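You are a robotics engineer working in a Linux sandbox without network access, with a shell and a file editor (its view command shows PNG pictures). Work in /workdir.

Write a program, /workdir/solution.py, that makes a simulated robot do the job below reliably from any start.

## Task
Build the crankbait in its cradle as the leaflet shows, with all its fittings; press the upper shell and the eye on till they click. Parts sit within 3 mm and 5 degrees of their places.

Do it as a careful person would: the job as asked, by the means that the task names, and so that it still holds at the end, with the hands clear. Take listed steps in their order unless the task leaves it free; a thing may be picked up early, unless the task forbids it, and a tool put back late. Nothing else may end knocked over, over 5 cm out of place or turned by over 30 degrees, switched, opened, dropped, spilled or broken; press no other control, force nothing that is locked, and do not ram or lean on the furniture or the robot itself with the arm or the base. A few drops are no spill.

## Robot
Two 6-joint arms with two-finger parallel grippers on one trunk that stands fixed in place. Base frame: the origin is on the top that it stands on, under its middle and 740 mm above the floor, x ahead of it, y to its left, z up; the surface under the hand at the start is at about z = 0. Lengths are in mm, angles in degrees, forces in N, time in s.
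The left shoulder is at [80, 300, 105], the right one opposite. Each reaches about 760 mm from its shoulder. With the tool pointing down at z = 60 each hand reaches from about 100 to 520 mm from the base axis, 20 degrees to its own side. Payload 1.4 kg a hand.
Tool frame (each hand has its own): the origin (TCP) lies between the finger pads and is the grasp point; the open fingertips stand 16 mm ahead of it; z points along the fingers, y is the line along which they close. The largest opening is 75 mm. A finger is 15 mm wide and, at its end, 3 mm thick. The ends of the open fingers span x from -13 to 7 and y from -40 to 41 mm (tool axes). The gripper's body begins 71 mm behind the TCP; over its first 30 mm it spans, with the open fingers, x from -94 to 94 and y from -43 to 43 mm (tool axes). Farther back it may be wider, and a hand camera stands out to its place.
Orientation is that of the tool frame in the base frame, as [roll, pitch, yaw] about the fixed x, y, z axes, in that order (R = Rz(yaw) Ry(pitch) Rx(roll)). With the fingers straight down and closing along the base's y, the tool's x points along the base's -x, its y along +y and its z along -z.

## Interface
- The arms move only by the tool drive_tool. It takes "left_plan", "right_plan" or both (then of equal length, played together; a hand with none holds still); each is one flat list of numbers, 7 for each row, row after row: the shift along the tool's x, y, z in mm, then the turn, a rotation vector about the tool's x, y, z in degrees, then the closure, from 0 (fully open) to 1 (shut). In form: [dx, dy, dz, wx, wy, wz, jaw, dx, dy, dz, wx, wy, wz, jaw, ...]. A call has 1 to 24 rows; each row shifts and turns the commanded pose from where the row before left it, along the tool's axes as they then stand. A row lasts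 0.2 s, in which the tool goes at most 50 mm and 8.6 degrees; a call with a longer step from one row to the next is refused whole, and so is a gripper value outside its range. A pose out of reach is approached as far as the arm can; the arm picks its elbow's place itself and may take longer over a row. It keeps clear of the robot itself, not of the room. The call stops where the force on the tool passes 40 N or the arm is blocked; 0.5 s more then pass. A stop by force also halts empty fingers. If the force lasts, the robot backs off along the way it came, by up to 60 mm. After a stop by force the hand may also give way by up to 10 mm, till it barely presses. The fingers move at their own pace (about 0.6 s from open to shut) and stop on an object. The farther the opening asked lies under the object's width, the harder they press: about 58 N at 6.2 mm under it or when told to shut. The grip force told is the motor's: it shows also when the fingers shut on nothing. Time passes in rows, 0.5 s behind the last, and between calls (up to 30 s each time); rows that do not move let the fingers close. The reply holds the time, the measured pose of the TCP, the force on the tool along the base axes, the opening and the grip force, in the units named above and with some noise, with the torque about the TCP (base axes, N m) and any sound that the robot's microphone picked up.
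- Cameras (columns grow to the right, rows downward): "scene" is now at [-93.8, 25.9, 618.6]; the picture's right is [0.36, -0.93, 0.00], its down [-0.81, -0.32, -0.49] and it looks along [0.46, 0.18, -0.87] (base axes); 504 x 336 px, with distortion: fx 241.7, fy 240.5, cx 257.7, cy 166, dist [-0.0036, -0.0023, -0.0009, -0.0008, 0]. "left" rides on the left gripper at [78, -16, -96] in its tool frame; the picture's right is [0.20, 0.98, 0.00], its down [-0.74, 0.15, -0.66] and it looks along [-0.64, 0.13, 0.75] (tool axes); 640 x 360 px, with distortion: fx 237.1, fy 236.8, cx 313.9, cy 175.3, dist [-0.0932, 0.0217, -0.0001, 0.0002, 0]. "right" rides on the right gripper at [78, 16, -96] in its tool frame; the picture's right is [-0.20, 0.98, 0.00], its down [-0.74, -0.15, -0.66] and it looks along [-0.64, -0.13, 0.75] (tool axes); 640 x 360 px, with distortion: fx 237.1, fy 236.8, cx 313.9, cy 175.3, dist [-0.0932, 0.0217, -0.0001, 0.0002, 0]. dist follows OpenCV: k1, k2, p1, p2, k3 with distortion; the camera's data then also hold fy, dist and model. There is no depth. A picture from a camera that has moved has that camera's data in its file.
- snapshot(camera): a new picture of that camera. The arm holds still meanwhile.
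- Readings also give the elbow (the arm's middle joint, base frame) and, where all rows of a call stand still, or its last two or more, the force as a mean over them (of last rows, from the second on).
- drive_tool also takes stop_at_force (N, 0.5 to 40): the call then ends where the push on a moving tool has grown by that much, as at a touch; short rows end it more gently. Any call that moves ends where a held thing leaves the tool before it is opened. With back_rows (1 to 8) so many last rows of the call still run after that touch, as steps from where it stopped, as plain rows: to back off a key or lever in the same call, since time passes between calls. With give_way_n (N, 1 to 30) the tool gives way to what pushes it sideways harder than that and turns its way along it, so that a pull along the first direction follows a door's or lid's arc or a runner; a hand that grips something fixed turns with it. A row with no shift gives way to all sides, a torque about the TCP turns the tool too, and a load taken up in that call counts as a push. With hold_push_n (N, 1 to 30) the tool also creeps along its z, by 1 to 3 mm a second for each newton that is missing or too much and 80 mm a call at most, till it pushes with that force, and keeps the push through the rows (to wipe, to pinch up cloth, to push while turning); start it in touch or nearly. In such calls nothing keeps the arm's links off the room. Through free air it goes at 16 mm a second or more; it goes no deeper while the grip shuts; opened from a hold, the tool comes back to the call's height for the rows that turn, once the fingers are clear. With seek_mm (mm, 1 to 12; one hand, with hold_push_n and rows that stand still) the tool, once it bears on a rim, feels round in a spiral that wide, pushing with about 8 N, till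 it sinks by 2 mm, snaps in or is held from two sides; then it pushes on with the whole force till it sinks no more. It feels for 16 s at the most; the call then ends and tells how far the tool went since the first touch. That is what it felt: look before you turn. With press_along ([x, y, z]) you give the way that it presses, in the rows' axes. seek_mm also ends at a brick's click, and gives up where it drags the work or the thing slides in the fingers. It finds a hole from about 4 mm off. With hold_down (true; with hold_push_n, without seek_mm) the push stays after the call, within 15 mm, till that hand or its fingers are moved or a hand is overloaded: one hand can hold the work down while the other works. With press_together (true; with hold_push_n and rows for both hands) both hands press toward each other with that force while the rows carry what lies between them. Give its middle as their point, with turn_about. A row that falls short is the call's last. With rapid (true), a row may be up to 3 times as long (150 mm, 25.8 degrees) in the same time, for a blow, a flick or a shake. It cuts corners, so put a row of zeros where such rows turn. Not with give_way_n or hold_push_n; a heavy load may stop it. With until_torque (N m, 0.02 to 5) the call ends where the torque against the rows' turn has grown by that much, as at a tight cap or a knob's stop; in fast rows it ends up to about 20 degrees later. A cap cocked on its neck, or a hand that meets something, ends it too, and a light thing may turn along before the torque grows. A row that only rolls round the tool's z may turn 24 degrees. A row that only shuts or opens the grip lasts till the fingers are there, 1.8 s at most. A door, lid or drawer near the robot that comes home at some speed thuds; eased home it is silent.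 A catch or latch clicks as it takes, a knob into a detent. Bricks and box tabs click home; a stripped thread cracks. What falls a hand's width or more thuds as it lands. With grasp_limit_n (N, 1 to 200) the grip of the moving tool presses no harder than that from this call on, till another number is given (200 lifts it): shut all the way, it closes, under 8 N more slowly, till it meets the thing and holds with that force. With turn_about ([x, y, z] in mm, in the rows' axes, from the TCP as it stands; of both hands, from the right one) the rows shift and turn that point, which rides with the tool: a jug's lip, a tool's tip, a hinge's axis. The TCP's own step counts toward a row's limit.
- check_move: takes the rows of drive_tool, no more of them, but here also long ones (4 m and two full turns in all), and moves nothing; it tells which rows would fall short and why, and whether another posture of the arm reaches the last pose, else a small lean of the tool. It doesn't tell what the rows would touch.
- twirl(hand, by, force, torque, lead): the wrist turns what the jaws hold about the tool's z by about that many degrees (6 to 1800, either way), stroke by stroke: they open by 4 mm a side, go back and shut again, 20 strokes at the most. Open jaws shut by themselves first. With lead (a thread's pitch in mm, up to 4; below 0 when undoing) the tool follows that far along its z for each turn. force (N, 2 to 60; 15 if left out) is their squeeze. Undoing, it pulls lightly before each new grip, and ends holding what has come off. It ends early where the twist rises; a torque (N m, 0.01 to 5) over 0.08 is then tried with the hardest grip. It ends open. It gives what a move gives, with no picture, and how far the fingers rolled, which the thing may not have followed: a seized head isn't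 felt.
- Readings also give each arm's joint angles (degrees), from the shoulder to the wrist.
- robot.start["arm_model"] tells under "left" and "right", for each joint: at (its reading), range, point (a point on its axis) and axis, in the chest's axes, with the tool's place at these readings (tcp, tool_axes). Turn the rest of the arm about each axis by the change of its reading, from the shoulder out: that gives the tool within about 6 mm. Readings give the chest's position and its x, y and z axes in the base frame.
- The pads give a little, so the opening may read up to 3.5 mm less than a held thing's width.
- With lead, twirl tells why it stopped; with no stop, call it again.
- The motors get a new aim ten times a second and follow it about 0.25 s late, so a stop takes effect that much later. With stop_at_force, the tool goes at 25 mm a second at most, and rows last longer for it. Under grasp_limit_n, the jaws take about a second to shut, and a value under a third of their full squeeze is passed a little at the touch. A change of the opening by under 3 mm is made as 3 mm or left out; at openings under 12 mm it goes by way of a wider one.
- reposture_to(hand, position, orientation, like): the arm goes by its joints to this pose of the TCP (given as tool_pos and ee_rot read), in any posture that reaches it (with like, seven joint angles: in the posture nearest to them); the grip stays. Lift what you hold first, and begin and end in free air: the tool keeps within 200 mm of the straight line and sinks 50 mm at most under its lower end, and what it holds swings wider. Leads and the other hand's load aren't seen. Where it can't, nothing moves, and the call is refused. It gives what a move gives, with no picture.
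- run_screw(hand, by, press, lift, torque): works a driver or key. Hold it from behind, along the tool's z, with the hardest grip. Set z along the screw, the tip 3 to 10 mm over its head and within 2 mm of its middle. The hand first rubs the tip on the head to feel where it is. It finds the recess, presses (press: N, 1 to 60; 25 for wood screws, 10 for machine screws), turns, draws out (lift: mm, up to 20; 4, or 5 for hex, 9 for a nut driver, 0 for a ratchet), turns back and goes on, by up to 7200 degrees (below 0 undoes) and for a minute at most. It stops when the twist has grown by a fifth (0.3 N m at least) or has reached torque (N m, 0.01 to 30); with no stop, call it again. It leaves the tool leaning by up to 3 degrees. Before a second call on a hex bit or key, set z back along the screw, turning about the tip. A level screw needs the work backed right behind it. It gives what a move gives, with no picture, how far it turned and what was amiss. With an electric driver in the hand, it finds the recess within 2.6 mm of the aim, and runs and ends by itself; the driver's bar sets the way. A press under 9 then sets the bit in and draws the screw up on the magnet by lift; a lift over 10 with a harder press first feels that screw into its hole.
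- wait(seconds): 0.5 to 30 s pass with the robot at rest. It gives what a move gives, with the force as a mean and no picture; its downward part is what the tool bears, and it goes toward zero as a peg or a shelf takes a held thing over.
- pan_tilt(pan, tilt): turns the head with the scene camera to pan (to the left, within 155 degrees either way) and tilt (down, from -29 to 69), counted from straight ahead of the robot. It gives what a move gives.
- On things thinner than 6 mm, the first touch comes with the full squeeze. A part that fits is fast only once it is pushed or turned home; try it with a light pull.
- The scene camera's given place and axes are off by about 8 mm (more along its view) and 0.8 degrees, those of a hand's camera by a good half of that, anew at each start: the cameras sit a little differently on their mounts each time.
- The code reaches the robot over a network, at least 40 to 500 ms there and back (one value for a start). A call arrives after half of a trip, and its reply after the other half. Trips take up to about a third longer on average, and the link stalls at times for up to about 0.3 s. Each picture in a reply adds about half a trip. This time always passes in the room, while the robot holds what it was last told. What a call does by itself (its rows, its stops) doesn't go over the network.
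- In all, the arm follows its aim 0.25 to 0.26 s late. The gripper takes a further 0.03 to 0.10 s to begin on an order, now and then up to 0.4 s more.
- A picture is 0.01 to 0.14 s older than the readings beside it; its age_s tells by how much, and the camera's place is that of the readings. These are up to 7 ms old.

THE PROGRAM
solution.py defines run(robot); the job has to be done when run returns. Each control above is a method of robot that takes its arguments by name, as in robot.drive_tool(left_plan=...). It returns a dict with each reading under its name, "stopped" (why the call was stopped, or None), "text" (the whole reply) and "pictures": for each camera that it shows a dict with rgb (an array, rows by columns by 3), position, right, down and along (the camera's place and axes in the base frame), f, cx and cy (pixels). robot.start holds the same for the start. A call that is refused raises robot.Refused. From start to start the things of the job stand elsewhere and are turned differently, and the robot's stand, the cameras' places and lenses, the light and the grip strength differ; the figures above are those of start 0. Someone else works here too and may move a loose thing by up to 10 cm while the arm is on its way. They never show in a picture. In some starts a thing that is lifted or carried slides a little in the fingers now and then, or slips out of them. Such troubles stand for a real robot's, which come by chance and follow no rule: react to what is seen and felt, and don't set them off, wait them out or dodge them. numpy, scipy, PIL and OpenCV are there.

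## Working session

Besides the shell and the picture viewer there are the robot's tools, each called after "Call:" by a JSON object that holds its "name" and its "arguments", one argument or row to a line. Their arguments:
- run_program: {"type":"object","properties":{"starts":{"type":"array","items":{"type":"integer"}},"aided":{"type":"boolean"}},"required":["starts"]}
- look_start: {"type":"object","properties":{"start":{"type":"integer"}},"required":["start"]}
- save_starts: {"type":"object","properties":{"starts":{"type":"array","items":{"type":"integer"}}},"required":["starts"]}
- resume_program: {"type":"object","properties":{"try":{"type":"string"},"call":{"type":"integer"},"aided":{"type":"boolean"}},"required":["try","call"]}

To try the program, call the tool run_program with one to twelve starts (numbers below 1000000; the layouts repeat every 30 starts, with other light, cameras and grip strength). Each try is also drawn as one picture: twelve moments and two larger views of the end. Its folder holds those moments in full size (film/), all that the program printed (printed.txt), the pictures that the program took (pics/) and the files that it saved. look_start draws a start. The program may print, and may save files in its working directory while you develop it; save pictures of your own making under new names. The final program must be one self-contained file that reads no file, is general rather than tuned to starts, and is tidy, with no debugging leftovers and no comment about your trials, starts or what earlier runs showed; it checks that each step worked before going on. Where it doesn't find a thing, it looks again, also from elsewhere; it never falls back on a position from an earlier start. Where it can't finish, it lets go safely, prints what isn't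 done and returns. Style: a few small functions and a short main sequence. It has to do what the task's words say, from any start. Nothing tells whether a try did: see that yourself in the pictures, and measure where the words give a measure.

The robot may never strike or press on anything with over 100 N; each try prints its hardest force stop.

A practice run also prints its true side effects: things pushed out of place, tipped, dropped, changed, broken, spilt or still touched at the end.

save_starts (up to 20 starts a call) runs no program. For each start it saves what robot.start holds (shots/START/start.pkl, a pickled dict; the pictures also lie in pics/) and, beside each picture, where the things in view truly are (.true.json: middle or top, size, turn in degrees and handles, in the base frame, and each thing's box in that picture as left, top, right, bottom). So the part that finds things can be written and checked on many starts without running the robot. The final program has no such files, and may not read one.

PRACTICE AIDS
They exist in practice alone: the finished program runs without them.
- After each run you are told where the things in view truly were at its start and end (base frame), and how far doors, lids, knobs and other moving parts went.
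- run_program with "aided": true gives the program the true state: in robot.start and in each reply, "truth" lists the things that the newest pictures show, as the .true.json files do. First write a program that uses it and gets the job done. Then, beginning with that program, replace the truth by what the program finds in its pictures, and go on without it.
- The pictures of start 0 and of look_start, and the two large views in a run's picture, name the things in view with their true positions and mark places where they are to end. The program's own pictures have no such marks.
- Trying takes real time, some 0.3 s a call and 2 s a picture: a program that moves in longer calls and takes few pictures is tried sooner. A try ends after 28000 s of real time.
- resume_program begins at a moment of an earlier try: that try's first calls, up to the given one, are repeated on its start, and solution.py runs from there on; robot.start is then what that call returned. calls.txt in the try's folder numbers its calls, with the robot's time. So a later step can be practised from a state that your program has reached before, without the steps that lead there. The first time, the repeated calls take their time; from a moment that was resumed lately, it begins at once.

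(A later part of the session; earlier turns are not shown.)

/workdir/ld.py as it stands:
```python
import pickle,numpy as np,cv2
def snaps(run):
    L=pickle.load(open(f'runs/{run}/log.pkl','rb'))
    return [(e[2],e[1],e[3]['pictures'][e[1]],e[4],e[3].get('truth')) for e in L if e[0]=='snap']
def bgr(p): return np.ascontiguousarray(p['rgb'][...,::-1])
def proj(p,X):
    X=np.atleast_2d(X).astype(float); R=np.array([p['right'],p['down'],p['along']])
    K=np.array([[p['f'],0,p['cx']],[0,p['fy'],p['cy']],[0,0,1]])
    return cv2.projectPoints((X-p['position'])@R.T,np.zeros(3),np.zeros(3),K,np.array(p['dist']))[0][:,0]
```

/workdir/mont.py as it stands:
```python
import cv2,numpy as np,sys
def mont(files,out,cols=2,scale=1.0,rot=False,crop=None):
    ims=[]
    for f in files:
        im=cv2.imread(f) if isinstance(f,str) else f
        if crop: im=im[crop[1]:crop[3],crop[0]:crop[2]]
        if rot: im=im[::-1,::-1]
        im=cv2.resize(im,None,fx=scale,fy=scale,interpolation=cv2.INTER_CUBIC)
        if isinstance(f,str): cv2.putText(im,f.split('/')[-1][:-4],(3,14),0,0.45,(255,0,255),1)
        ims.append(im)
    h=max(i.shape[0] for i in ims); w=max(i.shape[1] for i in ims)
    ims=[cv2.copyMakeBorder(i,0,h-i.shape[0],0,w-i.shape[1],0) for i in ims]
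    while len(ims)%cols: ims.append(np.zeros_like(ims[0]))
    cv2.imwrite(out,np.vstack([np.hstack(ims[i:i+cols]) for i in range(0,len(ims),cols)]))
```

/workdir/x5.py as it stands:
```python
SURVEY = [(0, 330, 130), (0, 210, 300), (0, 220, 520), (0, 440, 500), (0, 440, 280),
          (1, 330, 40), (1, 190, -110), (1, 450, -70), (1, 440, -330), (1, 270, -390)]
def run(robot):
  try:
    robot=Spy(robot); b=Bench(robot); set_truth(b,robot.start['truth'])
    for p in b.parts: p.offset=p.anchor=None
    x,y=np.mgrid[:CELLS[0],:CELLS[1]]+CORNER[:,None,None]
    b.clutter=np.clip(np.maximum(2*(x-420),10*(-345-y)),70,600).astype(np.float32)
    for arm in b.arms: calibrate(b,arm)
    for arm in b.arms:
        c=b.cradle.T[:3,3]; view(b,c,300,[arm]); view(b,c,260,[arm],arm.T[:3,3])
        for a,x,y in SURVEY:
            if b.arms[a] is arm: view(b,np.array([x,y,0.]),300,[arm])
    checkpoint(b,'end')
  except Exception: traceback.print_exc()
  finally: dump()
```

```bash
cd /workdir && cat x_common.py x6.py lv.py dev.py; ls runs
```

```text
import pickle, time, traceback
np.set_printoptions(precision=2,suppress=True,linewidth=200)
LOG=[]; TAG=['']
class Spy:
    """counts calls, keeps texts and truth"""
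    def __init__(s,robot,n=0): s.robot,s.start,s.n,s.truth,s.Refused=robot,robot.start,n,[],robot.Refused
    def __getattr__(s,name):
        if name.startswith('__'): raise AttributeError(name)
        def call(**kw):
            r=getattr(s.robot,name)(**kw); s.n+=1
            if name=='snapshot': s.truth=r.get('truth') or []
            else: s.last=r
            LOG.append(dict(kind=name,n=s.n,tag=TAG[0],kw=kw,r={k:v for k,v in r.items() if k not in('pictures','truth')}))
            if r.get('stopped') or 'click' in r['text'] or 'thud' in r['text']: print('  #%d'%s.n,TAG[0],r.get('stopped'),[l for l in r['text'].split('\n') if 'click' in l or 'thud' in l])
            return r
        return call
_look=Bench.look
def _logged(bench,arm):
    p=_look(bench,arm); import sys
    e=dict(kind='look',n=bench.robot.n,tag=TAG[0],where=sys._getframe(1).f_code.co_name+str(sys._getframe(1).f_lineno)+'<'+sys._getframe(2).f_code.co_name,side=arm.side,rgb=p.rgb.astype(np.uint8),cal=(p.focal,p.centre,p.lens),camera=p.camera,tool=arm.T,q=arm.q,aim=arm.aim+arm.trim,opening=arm.opening,push=arm.push,
        T={t.name:t.T for t in bench.known()},seen=[t.name for t in bench.things if t.seen and isinstance(t.anchor,Mark)],truth=bench.robot.truth,fits=[])
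    LOG.append(e); p.entry=e; return p
Bench.look=_logged
_locate=locate
def locate(picture,shape,guesses,cov,*a,**k):
    f=_locate(picture,shape,guesses,cov,*a,**k)
    if hasattr(picture,'entry'): picture.entry['fits'].append(([k for k,v in globals().items() if v is shape][:1],f.T,f.score,f.count,guesses[0]))
    return f
def dump(): pickle.dump(LOG,open('log.pkl','wb'))
def checkpoint(bench,name):
    spy=bench.robot; bench.robot=None
    for a in bench.arms: a.robot=None
    shapes={id(v):k for k,v in globals().items() if isinstance(v,Shape)}
    class P(pickle.Pickler):
        def persistent_id(s,o):
            if isinstance(o,Shape): return shapes.get(id(o))
            if isinstance(o,type) and globals().get(o.__name__) is o and o.__module__==Shape.__module__: return o.__name__
    with open(f'ck_{spy.n}.pkl','wb') as f: P(f).dump(bench)
    bench.robot=spy
    for a in bench.arms: a.robot=spy
    print('#%d'%spy.n,name,'t=%.0f'%spy.last['clock'])
def restore(robot,data,n):
    import io,zlib,base64
    class U(pickle.Unpickler):
        def persistent_load(s,k): return globals()[k]
    bench=U(io.BytesIO(zlib.decompress(base64.b64decode(data)))).load(); bench.robot=Spy(robot,n); bench.robot.last=robot.start
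    for a in bench.arms: a.robot=bench.robot
    return bench
_install=install; _advance=advance; _run=run; _find=find; _engaged=engaged
def install(bench,part):
    TAG[0]=part.name; checkpoint(bench,part.name); _install(bench,part)
def find(bench,part):
    _find(bench,part)
    if part.anchor is part.host: print('   in seat?',part.name,(moved(inv(part.goal),part.middle)-part.shape.middle).round(1),unstep(inv(part.goal)@part.T)[3:].round(1))
def engaged(part,goal,eye):
    m=(part.T-goal)[:3,3]; r=_engaged(part,goal,eye)
    if not r: print('   rim',m.round(1))
    return r
def run(robot):
    try: _run(Spy(robot))
    except Exception: traceback.print_exc()
    finally: dump()
"""lv.py run [first_call last_call] : list looks; with v: montage of crops about the fingertips; f: full frames"""
from dev import *
SH={'cradle':CRADLE,'board':BOARD,'lower':LOWER,'upper':UPPER,'weight':WEIGHT,'rattle':RATTLE,'hanger':HANGER,'lip':LIP,'fin':FIN,'eye':EYE}
exec(open('x_truth.py').read())
def load(run): return pickle.load(open(glob.glob(f'runs/{run}*/log.pkl')[0],'rb'))
def pic_of(e):
    p=Picture(dict(rgb=e['rgb'],f=e['cal'][0][0],fy=e['cal'][0][1],cx=e['cal'][1][0],cy=e['cal'][1][1],dist=e['cal'][2],right=[1,0,0],down=[0,1,0],along=[0,0,1],position=[0,0,0]),e['camera'])
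    p.screens=[(fingers(e['opening']),e['tool'],1),(palm(e['opening']),e['tool'],3)]+[(SH[k.split()[0]],T,-1 if 'shell' in k else .5) for k,T in e['T'].items()]
    return p
def truth_of(e,name,near):
    n=NAMES.get(name) or NAMES.get(name[:-2]); L=[t for t in e['truth'] if t['name']==n]
    return min(L,key=lambda t:norm(t['centre']-near)) if L else None
if __name__=='__main__':
    L=load(sys.argv[1]); a,b=int(sys.argv[2]),int(sys.argv[3]); mode=sys.argv[4] if len(sys.argv)>4 else ''; ims=[]
    for e in L:
        if not a<=e['n']<=b: continue
        if e['kind']!='look':
            if 'c' in mode and e['kind']!='snapshot':
                r=e['r']; side='left' if 'left_plan' in e['kw'] else 'right'; print('     #%d'%e['n'],e['kind'],side,len(e['kw'].get(side+'_plan',[]))//7,'t',r['clock'],r[side+'_tool_pos'],'F',r[side+'_contact_force'],'open',r[side+'_opening'],r[side+'_grasp_force'],r['stopped'] or '')
            continue
        fits=[f for f in e['fits'] if f[0] and f[0][0].lower()==e['tag'].split(' ')[0]]; txt=''
        if fits:
            f=fits[-1]; t=truth_of(e,e['tag'],f[1][:3,3]); txt='fit %s y%.1f t%.1f s%.2f n%d'%(f[1][:3,3].round(1),yaw_of(f[1]),tilt_of(f[1]),f[2],f[3])
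            if t: txt+=' true %s y%d t%d'%([int(x) for x in t['centre']],t['yaw'],t['tilt'])
        if 'q' not in mode: print('#%d'%e['n'],e['tag'],e['where'],e['side'][0],'tip',moved(e['tool'],[1,0,16]).round(1),'o%.1f F%.1f'%(e['opening'],e['push']),''.join(s[0] for s in e['seen']),txt)
        if 'v' in mode or 'f' in mode:
            p=pic_of(e); last={}
            for f in e['fits']:
                if f[0] and f[2]>.2: last[f[0][0]]=f[1]
            items=[(globals()[k],T) for k,T in last.items()] if 'n' not in mode else []
            if 'f' in mode: im=draw(p,items,1)
            else:
                c=p.pixels(fits[-1][1][:3,3]) if fits and 'p' in mode else p.pixels(moved(e['tool'],[0,0,22])); im=draw(p,items,1 if 'w' in mode else 2,(c,*((400,280) if 'w' in mode else (200,140))),.8)
            cv2.putText(im,'%d %s'%(e['n'],e['where'].split('<')[0]),(3,14),0,.5,(0,255,255),1); ims.append(im)
    if ims:
        if os.path.exists('v/a.png'): os.remove('v/a.png')
        mont(ims,'v/a.png',2 if 'f' in mode else 4 if len(ims)>6 else 3)
import glob,pickle,sys,os
for _f in sorted(glob.glob('/workdir/src/[a-y]_*.py')): exec(compile(open(_f).read(),_f,'exec'))
from ld import snaps
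from scipy.optimize import least_squares
from mont import mont
np.set_printoptions(precision=2,suppress=True,linewidth=160)
def draw(pic,items,scale=2,crop=None,gamma=1,dots=True):
    im=(255*(pic.rgb/255)**gamma).astype(np.uint8)[...,::-1]
    im=cv2.resize(np.ascontiguousarray(im),None,fx=scale,fy=scale,interpolation=cv2.INTER_CUBIC)
    for k,(shape,T) in enumerate(items):
        _,uv,n,t=pic.edges(shape,T)
        if len(uv)==0: continue
        off,tr=find_edges(pic,uv,n,t,1.5)
        for u,o,w in zip(uv,off,tr):
            q=((u+.5)*scale-.5)
            cv2.circle(im,(int(q[0]*16),int(q[1]*16)),10,(255,80,0) if w>.3 and abs(o)<.6 else (255,0,255),-1,cv2.LINE_AA,4)
    if crop is not None:
        c,w,h=crop; im=cv2.getRectSubPix(im,(int(w*scale),int(h*scale)),(float(round(c[0]*scale)),float(round(c[1]*scale))))
    return np.ascontiguousarray(im[::-1,::-1])
def adjust(views,build,par,sig,Ts,covs,rounds=(3,2,1.5,1.5),mask=None):
    """views: list of lists of (pic,key); build(par,key)->Shape. Joint GN over poses and shape parameters."""
    par=np.array(par,float); par0=par.copy(); sig=np.array(sig,float); Ts=list(Ts); T0=list(Ts); n=len(par); free=np.nonzero(sig>0)[0]
    for reach in rounds:
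        cache={}
        def sh(j,key):
            if (j,key) not in cache:
                q=par.copy()
                if j>=0: q[j]+=.02
                cache[j,key]=build(q,key)
            return cache[j,key]
        rows=[];miss=[];tr=[]
        for i,V in enumerate(views):
            for pic,key in V:
                T=Ts[i]; pts,uv,nn,t=pic.edges(sh(-1,key),T)
                if mask is not None: k=mask(pic,pts,uv,nn); pts,uv,nn,t=pts[k],uv[k],nn[k],t[k]
                if not len(pts): continue
                o,w=find_edges(pic,uv,nn,t,reach); J=np.zeros((len(pts),len(free)+6*len(Ts)))
                for a,d in enumerate(.01*np.eye(6)): J[:,len(free)+6*i+a]=((pic.pixels(moved(T@step(d),pts))-uv)*nn).sum(1)/.01
                for a,j in enumerate(free):
                    p2=sh(j,key).edges(moved(inv(T),pic.eye))[0]; D=norm(pts[:,None]-p2[None],axis=2); k=D.argmin(1)
                    J[:,a]=np.where(D.min(1)<.07,((pic.pixels(moved(T,p2[k]))-uv)*nn).sum(1)/.02,0)
                rows.append(J);miss.append(o);tr.append(w)
        J=np.vstack(rows);miss=np.concatenate(miss);tr=np.concatenate(tr)
        from scipy.linalg import block_diag
        F=block_diag(np.diag(1/sig[free]**2),*[np.linalg.inv(c) for c in covs]); off=np.concatenate([(par-par0)[free]]+[unstep(inv(a)@b) for a,b in zip(T0,Ts)]); ch=np.zeros(len(off))
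        for width in np.geomspace(reach,max(.3,reach/5),5):
            w=tr/(1+((miss-J@ch)/width)**2)**2/.16; H=J.T@(w[:,None]*J)+F; ch=np.linalg.solve(H,J.T@(w*miss)-F@off)
        par[free]+=ch[:len(free)]; Ts=[T@step(ch[len(free)+6*i:][:6]) for i,T in enumerate(Ts)]
    print('median res %.3f n %d'%(np.median(abs(miss-J@ch)[tr>.3]),len(miss)),'sd',np.sqrt(np.diag(np.linalg.inv(H))[:len(free)]))
    return par,Ts
def toolpose(r,side):
    T=at(*r[side+'_tool_pos']); T[:3,:3]=Rotation.from_euler('xyz',r[side+'_ee_rot'],degrees=True).as_matrix(); return T
def placed(shape,T):
    s=Shape(shape.colour,[moved(T,x) for x in shape.solids],shape.tint,gap=shape.gap); s.marks=[(moved(T,p),w@T[:3,:3].T,t) for p,w,t in shape.marks]; return s
def picture(s):
    pic=Picture(s[2]); T=toolpose(s[3],s[1]); o=s[3][s[1]+'_opening']; pic.screens=[(fingers(o),T,5),(palm(o),T,5)]; return pic
import json
def layout(s):
    T={}
    for cam in('scene','left','right'):
        got={}
        for t in json.load(open(f'/workdir/shots/{s}/pics/000_{cam}.true.json'))['things']: got.setdefault(t['name'],[]).append(t)
        for k,v in got.items():
            for t in v:
                if not any(norm(np.subtract(t['centre'],u['centre']))<3 for u in T.get(k,[])): T.setdefault(k,[]).append(t)
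    return T
def flatpose(t,z=0): return at(*t['centre'][:2],z,t['yaw'])
STARTS=[s for s in range(30) if s!=20]
002_start1
004_start9
005_start9
006_start9
007_start10
008_start9
009_start9
010_start9
011_start10
011_start4
011_start9
012_start9
013_start9
014_start0
014_start6
015_start0
015_start1
015_start11
015_start14
015_start17
015_start2
015_start21
015_start28
015_start3
015_start5
015_start6
015_start8
016_start3
016_start9
```

```bash
cd /workdir && python3 lv.py 016_start9 55 130 | cut -c1-220
```

```text
#55  view1049<landmark l tip [ 335.1 -163.2   77.2] o25.0 F-0.4  
#57 lower shell view1049<examine l tip [250.1 322.2  80. ] o25.0 F0.4 lu fit [241.  296.3  13.4] y113.6 t0.3 s1.00 n423 true [236, 297, 10] y113 t0
#59 lower shell view1049<examine l tip [243.2 298.   87.7] o25.0 F0.6 clu fit [240.4 296.1  13.6] y113.3 t0.3 s1.00 n449 true [236, 297, 10] y113 t0
#62 lower shell refit1294<pick l tip [238.  292.6  41.5] o65.0 F0.7 l fit [240.4 296.1  13.6] y113.4 t0.2 s0.99 n442 true [236, 297, 10] y113 t0
#64 lower shell refit1294<pick l tip [240.2 292.4  23.8] o65.0 F-0.6 l fit [240.9 296.2  13.6] y113.2 t0.2 s1.00 n403 true [236, 297, 10] y113 t0
#67 lower shell pick1349<advance l tip [240.5 293.4   4.3] o52.5 F0.4 l 
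#68 lower shell track1309<pick l tip [240.4 293.4   4.2] o52.5 F0.4  fit [239.4 295.9  13.5] y113.1 t0.2 s0.98 n354 true [233, 296, 10] y112 t0
#71 lower shell track1309<insert l tip [286.3  73.2  50.3] o52.5 F-0.9 cbhf fit [287.7  71.1  59.6] y-56.9 t1.0 s0.83 n354 true [281, 72, 55] y-57 t1
#73 lower shell track1309<insert l tip [288.   80.7  25.3] o52.5 F-1.3 cbhf fit [289.4  78.4  34.5] y-57.3 t0.2 s0.85 n354 true [283, 78, 30] y-58 t0
#75 lower shell track1309<insert l tip [289.3  77.8  25.2] o52.5 F0.0 cbhf fit [290.6  75.5  34.5] y-57.1 t0.1 s0.86 n354 true [284, 75, 29] y-57 t0
#78 lower shell track1309<insert l tip [289.3  78.4  16.7] o52.5 F-0.3 cbhf fit [290.7  76.   25.9] y-57.1 t0.2 s0.89 n354 true [284, 76, 21] y-57 t0
#80 lower shell track1309<insert l tip [289.3  78.7  15.1] o52.5 F1.8 cbhf fit [290.8  76.3  24.3] y-57.2 t0.3 s0.89 n354 true [284, 76, 20] y-57 t0
#84 lower shell view1049<examine l tip [275.2  52.1  89.5] o64.6 F1.4 cbw fit [291.   76.4  24.1] y-57.1 t0.7 s0.77 n482 true [284, 76, 20] y-57 t0
#86 lower shell view1049<examine l tip [282.2  81.2  95.5] o64.6 F0.9 cbrlu fit [291.2  76.8  23.8] y-57.0 t0.1 s0.98 n482 true [284, 76, 20] y-57 t0
#89 weight 1 view1049<examine r tip [ 465.5 -302.6   31.5] o25.0 F0.4 bwrfe fit [ 479.9 -271.9   -3.1] y-22.8 t2.4 s0.48 n140 true [470, -274, 10] y-154 t0
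#91 weight 1 view1049<examine r tip [ 484.7 -271.5   58.2] o25.0 F-0.6 cbwr fit [ 479.2 -273.     1.1] y4.1 t3.8 s0.69 n140 true [470, -274, 10] y-154 t0
#94 weight 1 refit1294<pick r tip [ 479.7 -272.6   53.3] o25.0 F0.4 bwwrfe fit [ 478.1 -272.6   -0. ] y-90.6 t0.0 s0.65 n140 true [470, -274, 10] y-154 t0
#96 weight 1 refit1294<pick r tip [ 476.2 -272.1   28.4] o25.0 F-0.4 bwrfe fit [ 478.2 -272.4   -0. ] y-90.3 t0.0 s0.57 n140 true [470, -274, 10] y-154 t0
#99 weight 1 pick1349<advance r tip [ 475.6 -271.8   14.1] o12.8 F1.6 bwwrfe 
#100 weight 1 track1309<pick r tip [ 475.5 -271.7   13.7] o12.8 F1.6 brfe fit [ 475.6 -272.8   -0.3] y-90.3 t2.7 s0.85 n72 true [467, -274, 10] y-154 t1
#103 weight 1 track1309<insert r tip [277.4 101.5  67.4] o12.8 F-1.4 cbl fit [277.9 101.7  53.4] y-42.0 t1.0 s0.74 n82 true [272, 101, 65] y-105 t2
#105 weight 1 track1309<insert r tip [274.2 103.2  40.6] o12.8 F-0.5 cb fit [274.7 104.   26.8] y-41.8 t3.0 s0.78 n87 true [269, 103, 37] y-105 t1
#108 weight 1 track1309<insert r tip [274.4 103.3  33. ] o12.5 F-0.2 cbl fit [273.1 104.6  19.5] y-42.5 t7.0 s0.85 n46 true [269, 102, 30] y-105 t2
#111 weight 1 track1309<insert r tip [274.4 100.1  37.2] o12.5 F-0.6 cbl fit [273.6 104.8  28.5] y-40.7 t6.2 s0.75 n98 true [270, 99, 34] y-105 t9
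#113 weight 1 track1309<insert r tip [274.5 100.6  40.5] o12.5 F-0.6 cbl fit [272.3 107.1  32.8] y-41.9 t6.8 s0.63 n105 true [270, 99, 38] y-105 t13
#116 weight 1 track1309<insert r tip [276.9 103.3  71.4] o12.5 F1.1 clu fit [276.6 107.8  60.1] y107.4 t19.7 s0.77 n70 true [270, 104, 69] y42 t21
#119 weight 1 track1309<insert r tip [273.6 100.9  55.6] o12.5 F-0.5 cbl fit [274.4 100.5  43.1] y-41.1 t2.3 s0.80 n71 true [268, 100, 52] y-104 t2
#121 weight 1 track1309<insert r tip [275.9 101.1  39.7] o12.5 F-0.9 cbl fit [274.  104.5  28.4] y-41.8 t11.3 s0.84 n78 true [271, 100, 37] y-105 t2
#123 weight 1 track1309<insert r tip [275.3 100.1  39.3] o12.5 F-1.1 cbl fit [272.4 107.1  33.4] y-41.7 t6.9 s0.70 n103 true [270, 99, 36] y-105 t12
#126 weight 1 track1309<insert r tip [275.3 102.2  35.6] o12.5 F-1.5 cbl fit [275.2 102.5  23.6] y-42.8 t6.3 s0.84 n77 true [270, 100, 33] y-106 t20
#129 weight 1 track1309<insert r tip [275.8 100.3  38.2] o12.5 F1.3 cbl fit [272.5 106.5  32.1] y-42.5 t4.3 s0.67 n103 true [271, 98, 35] y-105 t14
```

View /workdir/start0/pics/000_scene.png

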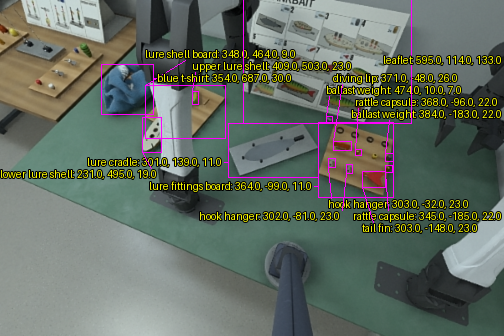

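```bash
cd /workdir && python3 lv.py 016_start9 94 126 vq
```

```text
(no output)
```

View /workdir/v/a.png

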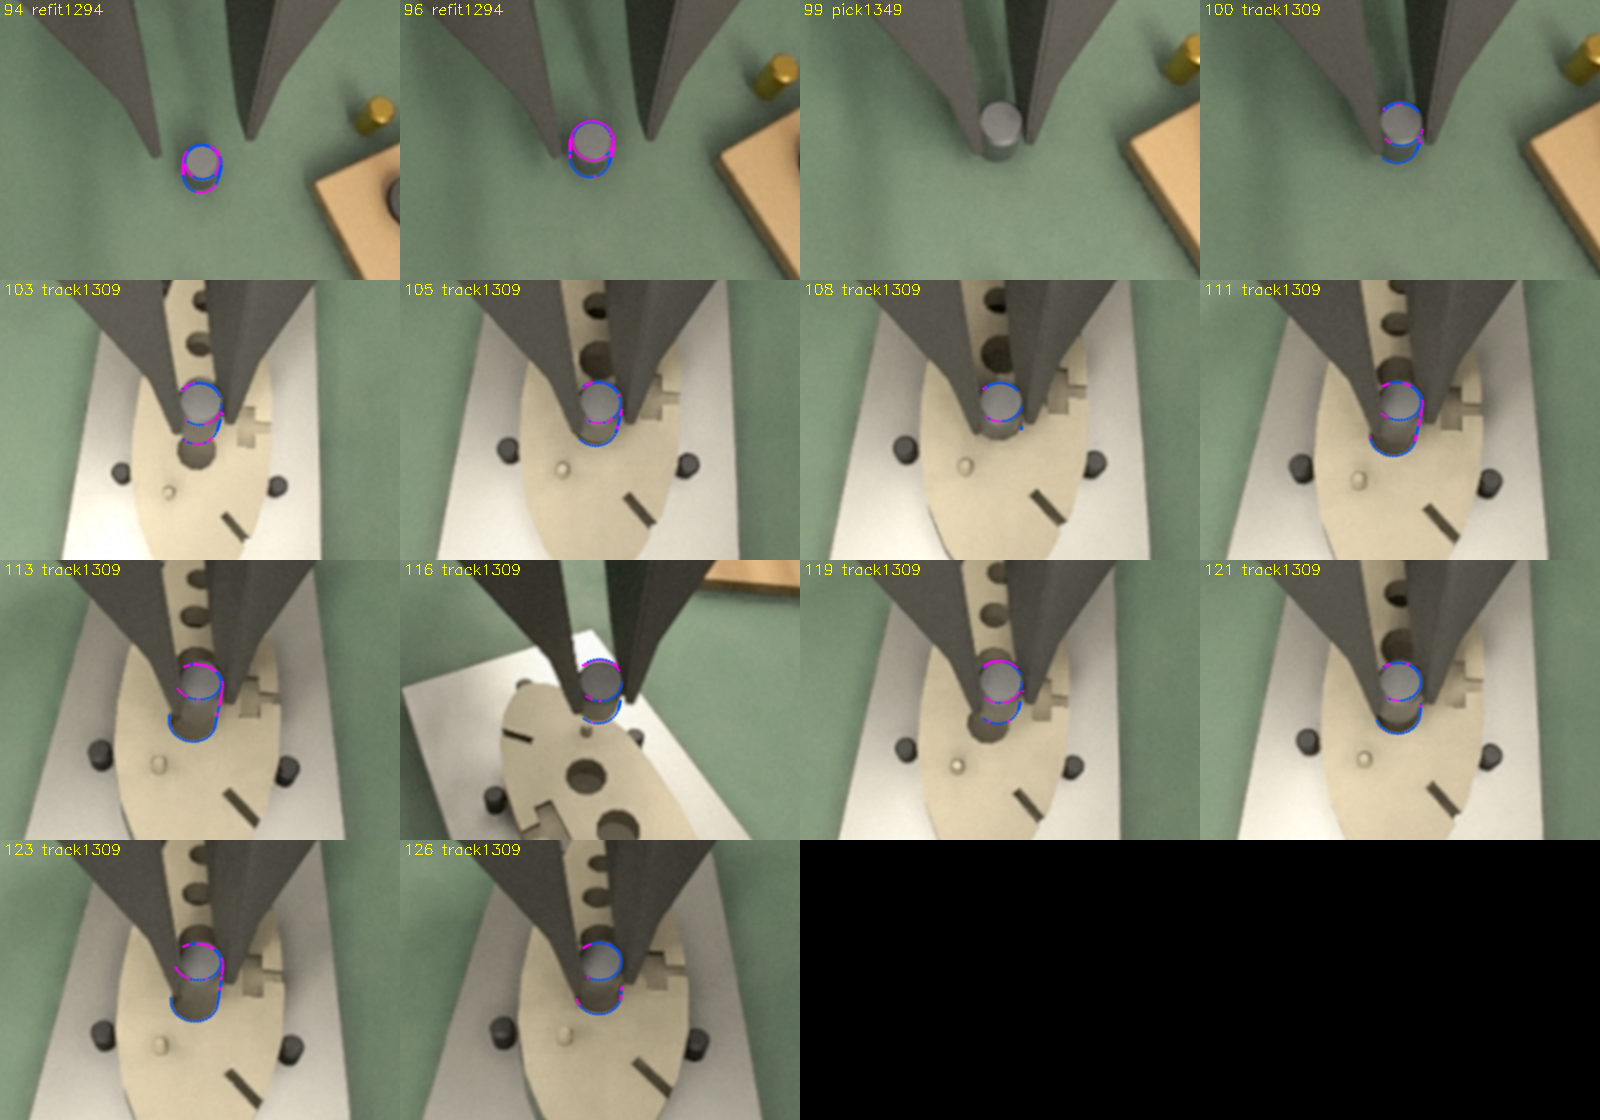

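```bash
cd /workdir && grep -n "^#" runs/016_start3/printed.txt; grep -n "^#" runs/016_start9/printed.txt; ls -la --time-style=full-iso runs/016_start3 | head -8;  ls -la --time-style=full-iso solution.py; cat x_truth.py
```

```text
3:#59 lower shell t=139
5:#90 weight 1 t=246
20:#197 weight 2 t=528
24:#246 rattle 1 t=667
30:#307 rattle 2 t=852
34:#372 hanger 1 t=1033
3:#55 lower shell t=134
5:#86 weight 1 t=248
26:#386 weight 2 t=1187
35:#484 rattle 1 t=1446
total 224036
drwxr-xr-x  4 agent agent      4096 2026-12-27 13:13:21.629040381 +0000 .
drwxr-xr-x 31 agent agent      4096 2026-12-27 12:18:15.104926424 +0000 ..
-rw-r--r--  1 agent agent     16324 1970-01-01 00:00:00.000000000 +0000 calls.txt
-rw-r--r--  1 agent agent   6300501 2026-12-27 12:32:35.256956069 +0000 ck_197.pkl
-rw-r--r--  1 agent agent   6300668 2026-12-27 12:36:56.680965079 +0000 ck_246.pkl
-rw-r--r--  1 agent agent   6300831 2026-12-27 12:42:29.884976562 +0000 ck_307.pkl
-rw-r--r--  1 agent agent   6300998 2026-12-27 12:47:24.332986710 +0000 ck_372.pkl
-rw-r--r-- 1 agent agent 71853 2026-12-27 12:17:11.752924241 +0000 solution.py
NAMES={'lower shell':'lower lure shell','upper shell':'upper lure shell','weight':'ballast weight','rattle':'rattle capsule','hanger':'hook hanger','lip':'diving lip','fin':'tail fin','eye':'lure eye'}
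def set_truth(b,things):
    by={}
    for t in things:
        if not any(norm(np.subtract(t['centre'],u['centre']))<3 for u in by.get(t['name'],[])): by.setdefault(t['name'],[]).append(t)
    c=by['lure cradle'][0]; b.mark(b.cradle,at(*c['centre'][:2],0,c['yaw'])@at(-12))
    c=by['lure fittings board'][0]; b.mark(b.board,at(*c['centre'][:2],0,c['yaw']))
    for p in b.parts:
        if p.on_board is not None: p.put(b.board.T@p.on_board,b.board); continue
        L=by.get(NAMES.get(p.name) or NAMES[p.name[:-2]],[])
        if not L: continue
        t=L.pop(0); c=t['centre']
        if p.slug: p.put(at(*c,t['yaw']+90)@turn(y=90 if t['tilt']>45 else 0)@at(z=-10))
        else: p.put(at(*c,t['yaw'])@at(z=4.5 if p.shape is LOWER else -7))
    g=np.stack(np.mgrid[:CELLS[0],:CELLS[1]],-1)+CORNER
    for t in by.get('leaflet',[]):
        l=moved(inv(at(*t['centre'][:2],0,t['yaw'])),np.dstack([g,0*g[...,0]]))
        b.clutter=np.maximum(b.clutter,np.clip(3*np.minimum(210-abs(l[...,0]),l[...,1]+96),0,300)).astype(np.float32)
    for t in by.get('lure shell board',[]):
        l=moved(inv(at(*t['centre'][:2],0,t['yaw'])),np.dstack([g,0*g[...,0]]))
        b.clutter=np.maximum(b.clutter,18*((abs(l[...,0])<93)&(abs(l[...,1])<103))).astype(np.float32)
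    for t in by.get('blue t-shirt',[]):
        b.clutter=np.maximum(b.clutter,np.clip(3*(115-norm(g-t['centre'][:2],axis=-1)),0,110)).astype(np.float32)
    for y in(300,-300): b.clutter=np.maximum(b.clutter,np.clip(3*(85-norm(g-(40,y),axis=-1)),0,150)).astype(np.float32)
```

```bash
cd /workdir && for d in runs/015_* runs/016_* runs/013*; do echo $d $(ls --time-style=full-iso -l $d/log.pkl | awk '{print $7}') $(wc -l < $d/calls.txt) $(ls $d/pics | wc -l) $(tail -1 $d/calls.txt | cut -c1-50); done; ls -l --time-style=full-iso x5.py; sed -n 30,70p runs/016_start3/printed.txt | cut -c1-200; python3 lv.py 016_start3 372 440 | cut -c1-200
```

```text
runs/015_start0 11:53:54.628876090 45 46 45 79.2 s snapshot
runs/015_start1 11:53:40.048875587 44 46 44 68.5 s snapshot
runs/015_start11 11:52:06.440872361 29 32 29 47.0 s drive_tool
runs/015_start14 11:54:05.484876464 43 46 43 69.3 s snapshot
runs/015_start17 11:54:12.284876698 43 46 43 79.8 s snapshot
runs/015_start2 11:53:35.936875446 43 46 43 67.5 s snapshot
runs/015_start21 11:54:17.472876877 43 46 43 74.8 s snapshot
runs/015_start28 11:53:44.232875731 43 46 43 70.7 s snapshot
runs/015_start3 11:53:17.628874815 43 46 43 72.4 s snapshot
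runs/015_start5 11:53:09.716874542 43 46 43 64.5 s snapshot
runs/015_start6 11:53:17.000874793 43 46 43 73.6 s snapshot
runs/015_start8 11:54:17.800876888 45 46 45 79.8 s snapshot
runs/016_start3 13:12:38.653038900 725 560 725 1855.8 s drive_tool
runs/016_start9 13:13:42.193041090 694 552 694 2085.5 s drive_tool
runs/013_start9 11:38:36.592844450 204 158 204 414.4 s drive_tool
-rw-r--r-- 1 agent agent 780 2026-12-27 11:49:56.222703989 +0000 x5.py
#307 rattle 2 t=852
the rattle 2 is not where it was; trying again
the right arm does not reach there; trying again
   in seat? rattle 2 [ 0.9 -0.2 -0.7] [ 2.6 -2.5 -3.7]
#372 hanger 1 t=1033
   in seat? hanger 1 [-0.1 -0.2  3. ] [-0.   0.   1.4]
   rim [1.2 1.7 7.7]
   rim [-0.2  0.7  3.1]
   rim [-0.2  1.   3.1]
   rim [0.1 1.1 2. ]
   rim [0.3 0.8 2.8]
   rim [0.  1.4 3.2]
   rim [0.5 1.9 3.3]
   rim [0.4 1.3 2.9]
   rim [-0.5  0.8  1.7]
   rim [0.2 1.3 4.3]
   rim [-0.1  1.3  3.2]
   rim [0.1 0.6 2. ]
   rim [0.2 0.8 4.6]
the right arm does not reach there; trying again
   rim [1.4 0.6 3.5]
   rim [0.8 1.1 4.2]
   in seat? hanger 1 [-0.4 -0.5  3. ] [ 0.  -0.   0.5]
  #641 hanger 1 stopped in row 2 (right hand): the held thing left the tool; the commanded pose is now the measured one []
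the hanger 1 slipped out; trying again
  #700 hanger 1 stopped in row 1 (right hand): the held thing left the tool; the commanded pose is now the measured one []
the fingers missed the hanger 1; trying again
Stopped: the hanger 1 would not go in. Not done: hanger 1, hanger 2, lip, fin, upper shell, eye
#372 rattle 2 view1049<examine r tip [368.7 -14.8  61.8] o21.7 F0.3 clhu fit [387.5 -29.7  13.3] y-5.8 t3.6 s0.80 n50 true [379, -39, 23] y84 t0
#375 hanger 1 refit1294<pick r tip [ 319.9 -168.3   61.7] o24.5 F0.6 cblhhfe fit [ 339.2 -171.6   22.3] y-95.2 t0.0 s0.65 n166 true [319, -178, 23] y-96 t0
#377 hanger 1 refit1294<pick r tip [ 318.9 -170.2   38.1] o24.5 F0.0 cblhhf fit [ 339.  -171.2   22.3] y-94.8 t0.0 s0.53 n166 true [319, -178, 23] y-96 t0
#380 hanger 1 pick1349<advance r tip [ 317.1 -170.4   20.6] o11.2 F-0.4 cblhhf 
#381 hanger 1 track1309<pick r tip [ 317.2 -170.3   20.7] o11.2 F-0.4 cblhf fit [ 340.2 -171.1   23.2] y-91.8 t9.7 s0.60 n89 true [319, -179, 23] y-94 t2
#384 hanger 1 track1309<insert r tip [328.5 -69.5  58.4] o11.2 F-1.4 cbl fit [328.7 -53.   63.1] y-2.6 t10.8 s0.48 n100 true [322, -65, 60] y-4 t6
#386 hanger 1 track1309<insert r tip [329.3 -71.9  26.1] o11.2 F-0.4 cbl fit [330.4 -48.9  23.8] y-4.8 t8.6 s0.57 n87 true [322, -67, 27] y-2 t10
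#388 hanger 1 track1309<insert r tip [329.4 -71.4  26.7] o11.2 F-1.0 cbl fit [329.  -49.2  28.1] y0.8 t2.2 s0.65 n98 true [322, -67, 30] y0 t2
#391 hanger 1 track1309<insert r tip [328.9 -70.   19.8] o11.2 F0.7 cl fit [329.5 -47.2  20.8] y-1.5 t0.8 s0.76 n98 true [322, -65, 23] y-2 t2
#395 hanger 1 view1049<examine r tip [336.5 -88.9  46.6] o23.1 F1.0 cl fit [239.9 -67.   10.1] y82.5 t7.2 s0.24 n166 true [322, -65, 22] y-2 t0
#397 hanger 1 view1049<examine r tip [335.7 -38.8  58.2] o23.1 F1.0 cl fit [329.  -48.   21.5] y-0.9 t2.1 s0.89 n166 true [322, -65, 22] y-2 t0
#400 hanger 1 refit1294<pick r tip [326.8 -69.   60.1] o23.1 F-0.1 cbl fit [328.8 -49.3  24. ] y-0.6 t0.0 s0.76 n166 true [322, -65, 22] y-2 t0
#402 hanger 1 refit1294<pick r tip [327.4 -71.7  40. ] o23.1 F-0.2 cbl fit [328.9 -49.7  24. ] y-0.7 t0.0 s0.90 n166 true [322, -65, 22] y-2 t0
#405 hanger 1 pick1349<advance r tip [328.4 -71.   23. ] o10.8 F0.6 cl 
#406 hanger 1 track1309<pick r tip [328.5 -71.   23.1] o10.8 F0.6 cl fit [328.8 -49.5  23.8] y-2.1 t0.9 s0.85 n94 true [321, -65, 23] y-4 t1
#409 hanger 1 track1309<insert r tip [329.4 -69.8  55.5] o10.8 F0.9 cbl fit [330.5 -45.9  53.4] y-6.9 t6.5 s0.62 n90 true [322, -64, 55] y-4 t1
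#411 hanger 1 track1309<insert r tip [329.8 -68.5  28.5] o10.8 F-0.2 cl fit [329.8 -47.   29.9] y-1.3 t1.2 s0.90 n94 true [322, -63, 28] y-3 t3
#414 hanger 1 track1309<insert r tip [330.7 -67.7  24.7] o10.8 F1.2 cl fit [330.9 -46.4  29.4] y-2.4 t9.4 s0.67 n84 true [323, -62, 26] y-3 t11
#417 hanger 1 track1309<insert r tip [328.4 -69.3  28.5] o10.8 F0.2 cbl fit [329.1 -46.5  28.2] y-2.6 t1.8 s0.78 n83 true [321, -63, 28] y-4 t3
#419 hanger 1 track1309<insert r tip [328.7 -71.2  29.5] o10.8 F-1.3 cbl fit [329.5 -49.3  26.4] y-3.0 t7.1 s0.55 n93 true [322, -65, 28] y-4 t1
#422 hanger 1 track1309<insert r tip [329.3 -70.   23.6] o10.8 F0.4 cl fit [329.4 -47.2  24. ] y-0.2 t4.4 s0.57 n95 true [322, -64, 25] y-3 t13
#425 hanger 1 track1309<insert r tip [329.1 -68.7  28.3] o10.8 F0.2 cbl fit [330.7 -46.   27.6] y-4.6 t1.6 s0.86 n86 true [322, -63, 29] y-5 t10
#427 hanger 1 track1309<insert r tip [327.4 -70.4  29.7] o10.8 F-0.7 cbl fit [328.  -47.6  28.6] y-1.7 t0.3 s0.79 n87 true [320, -64, 30] y-3 t8
#430 hanger 1 track1309<insert r tip [328.5 -69.7  25.4] o10.8 F2.1 cbl fit [329.5 -46.9  24.1] y-2.8 t0.3 s0.88 n88 true [321, -64, 25] y-4 t8
#433 hanger 1 track1309<insert r tip [327.8 -70.6  29.2] o10.8 F-0.6 cbl fit [328.6 -47.9  27.8] y-2.6 t0.2 s0.83 n87 true [320, -64, 29] y-3 t8
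#436 hanger 1 track1309<insert r tip [329.1 -69.8  31. ] o10.8 F-0.5 cbl fit [329.8 -47.1  29.7] y-2.3 t0.1 s0.86 n86 true [322, -64, 31] y-3 t8
#439 hanger 1 track1309<insert r tip [329.1 -69.7  23.8] o10.8 F1.1 cbl fit [329.8 -46.9  23. ] y-2.5 t1.3 s0.84 n85 true [322, -64, 24] y-3 t8
```

```bash
cd /workdir && python3 lv.py 016_start3 375 430 vq
```

```text
(no output)
```

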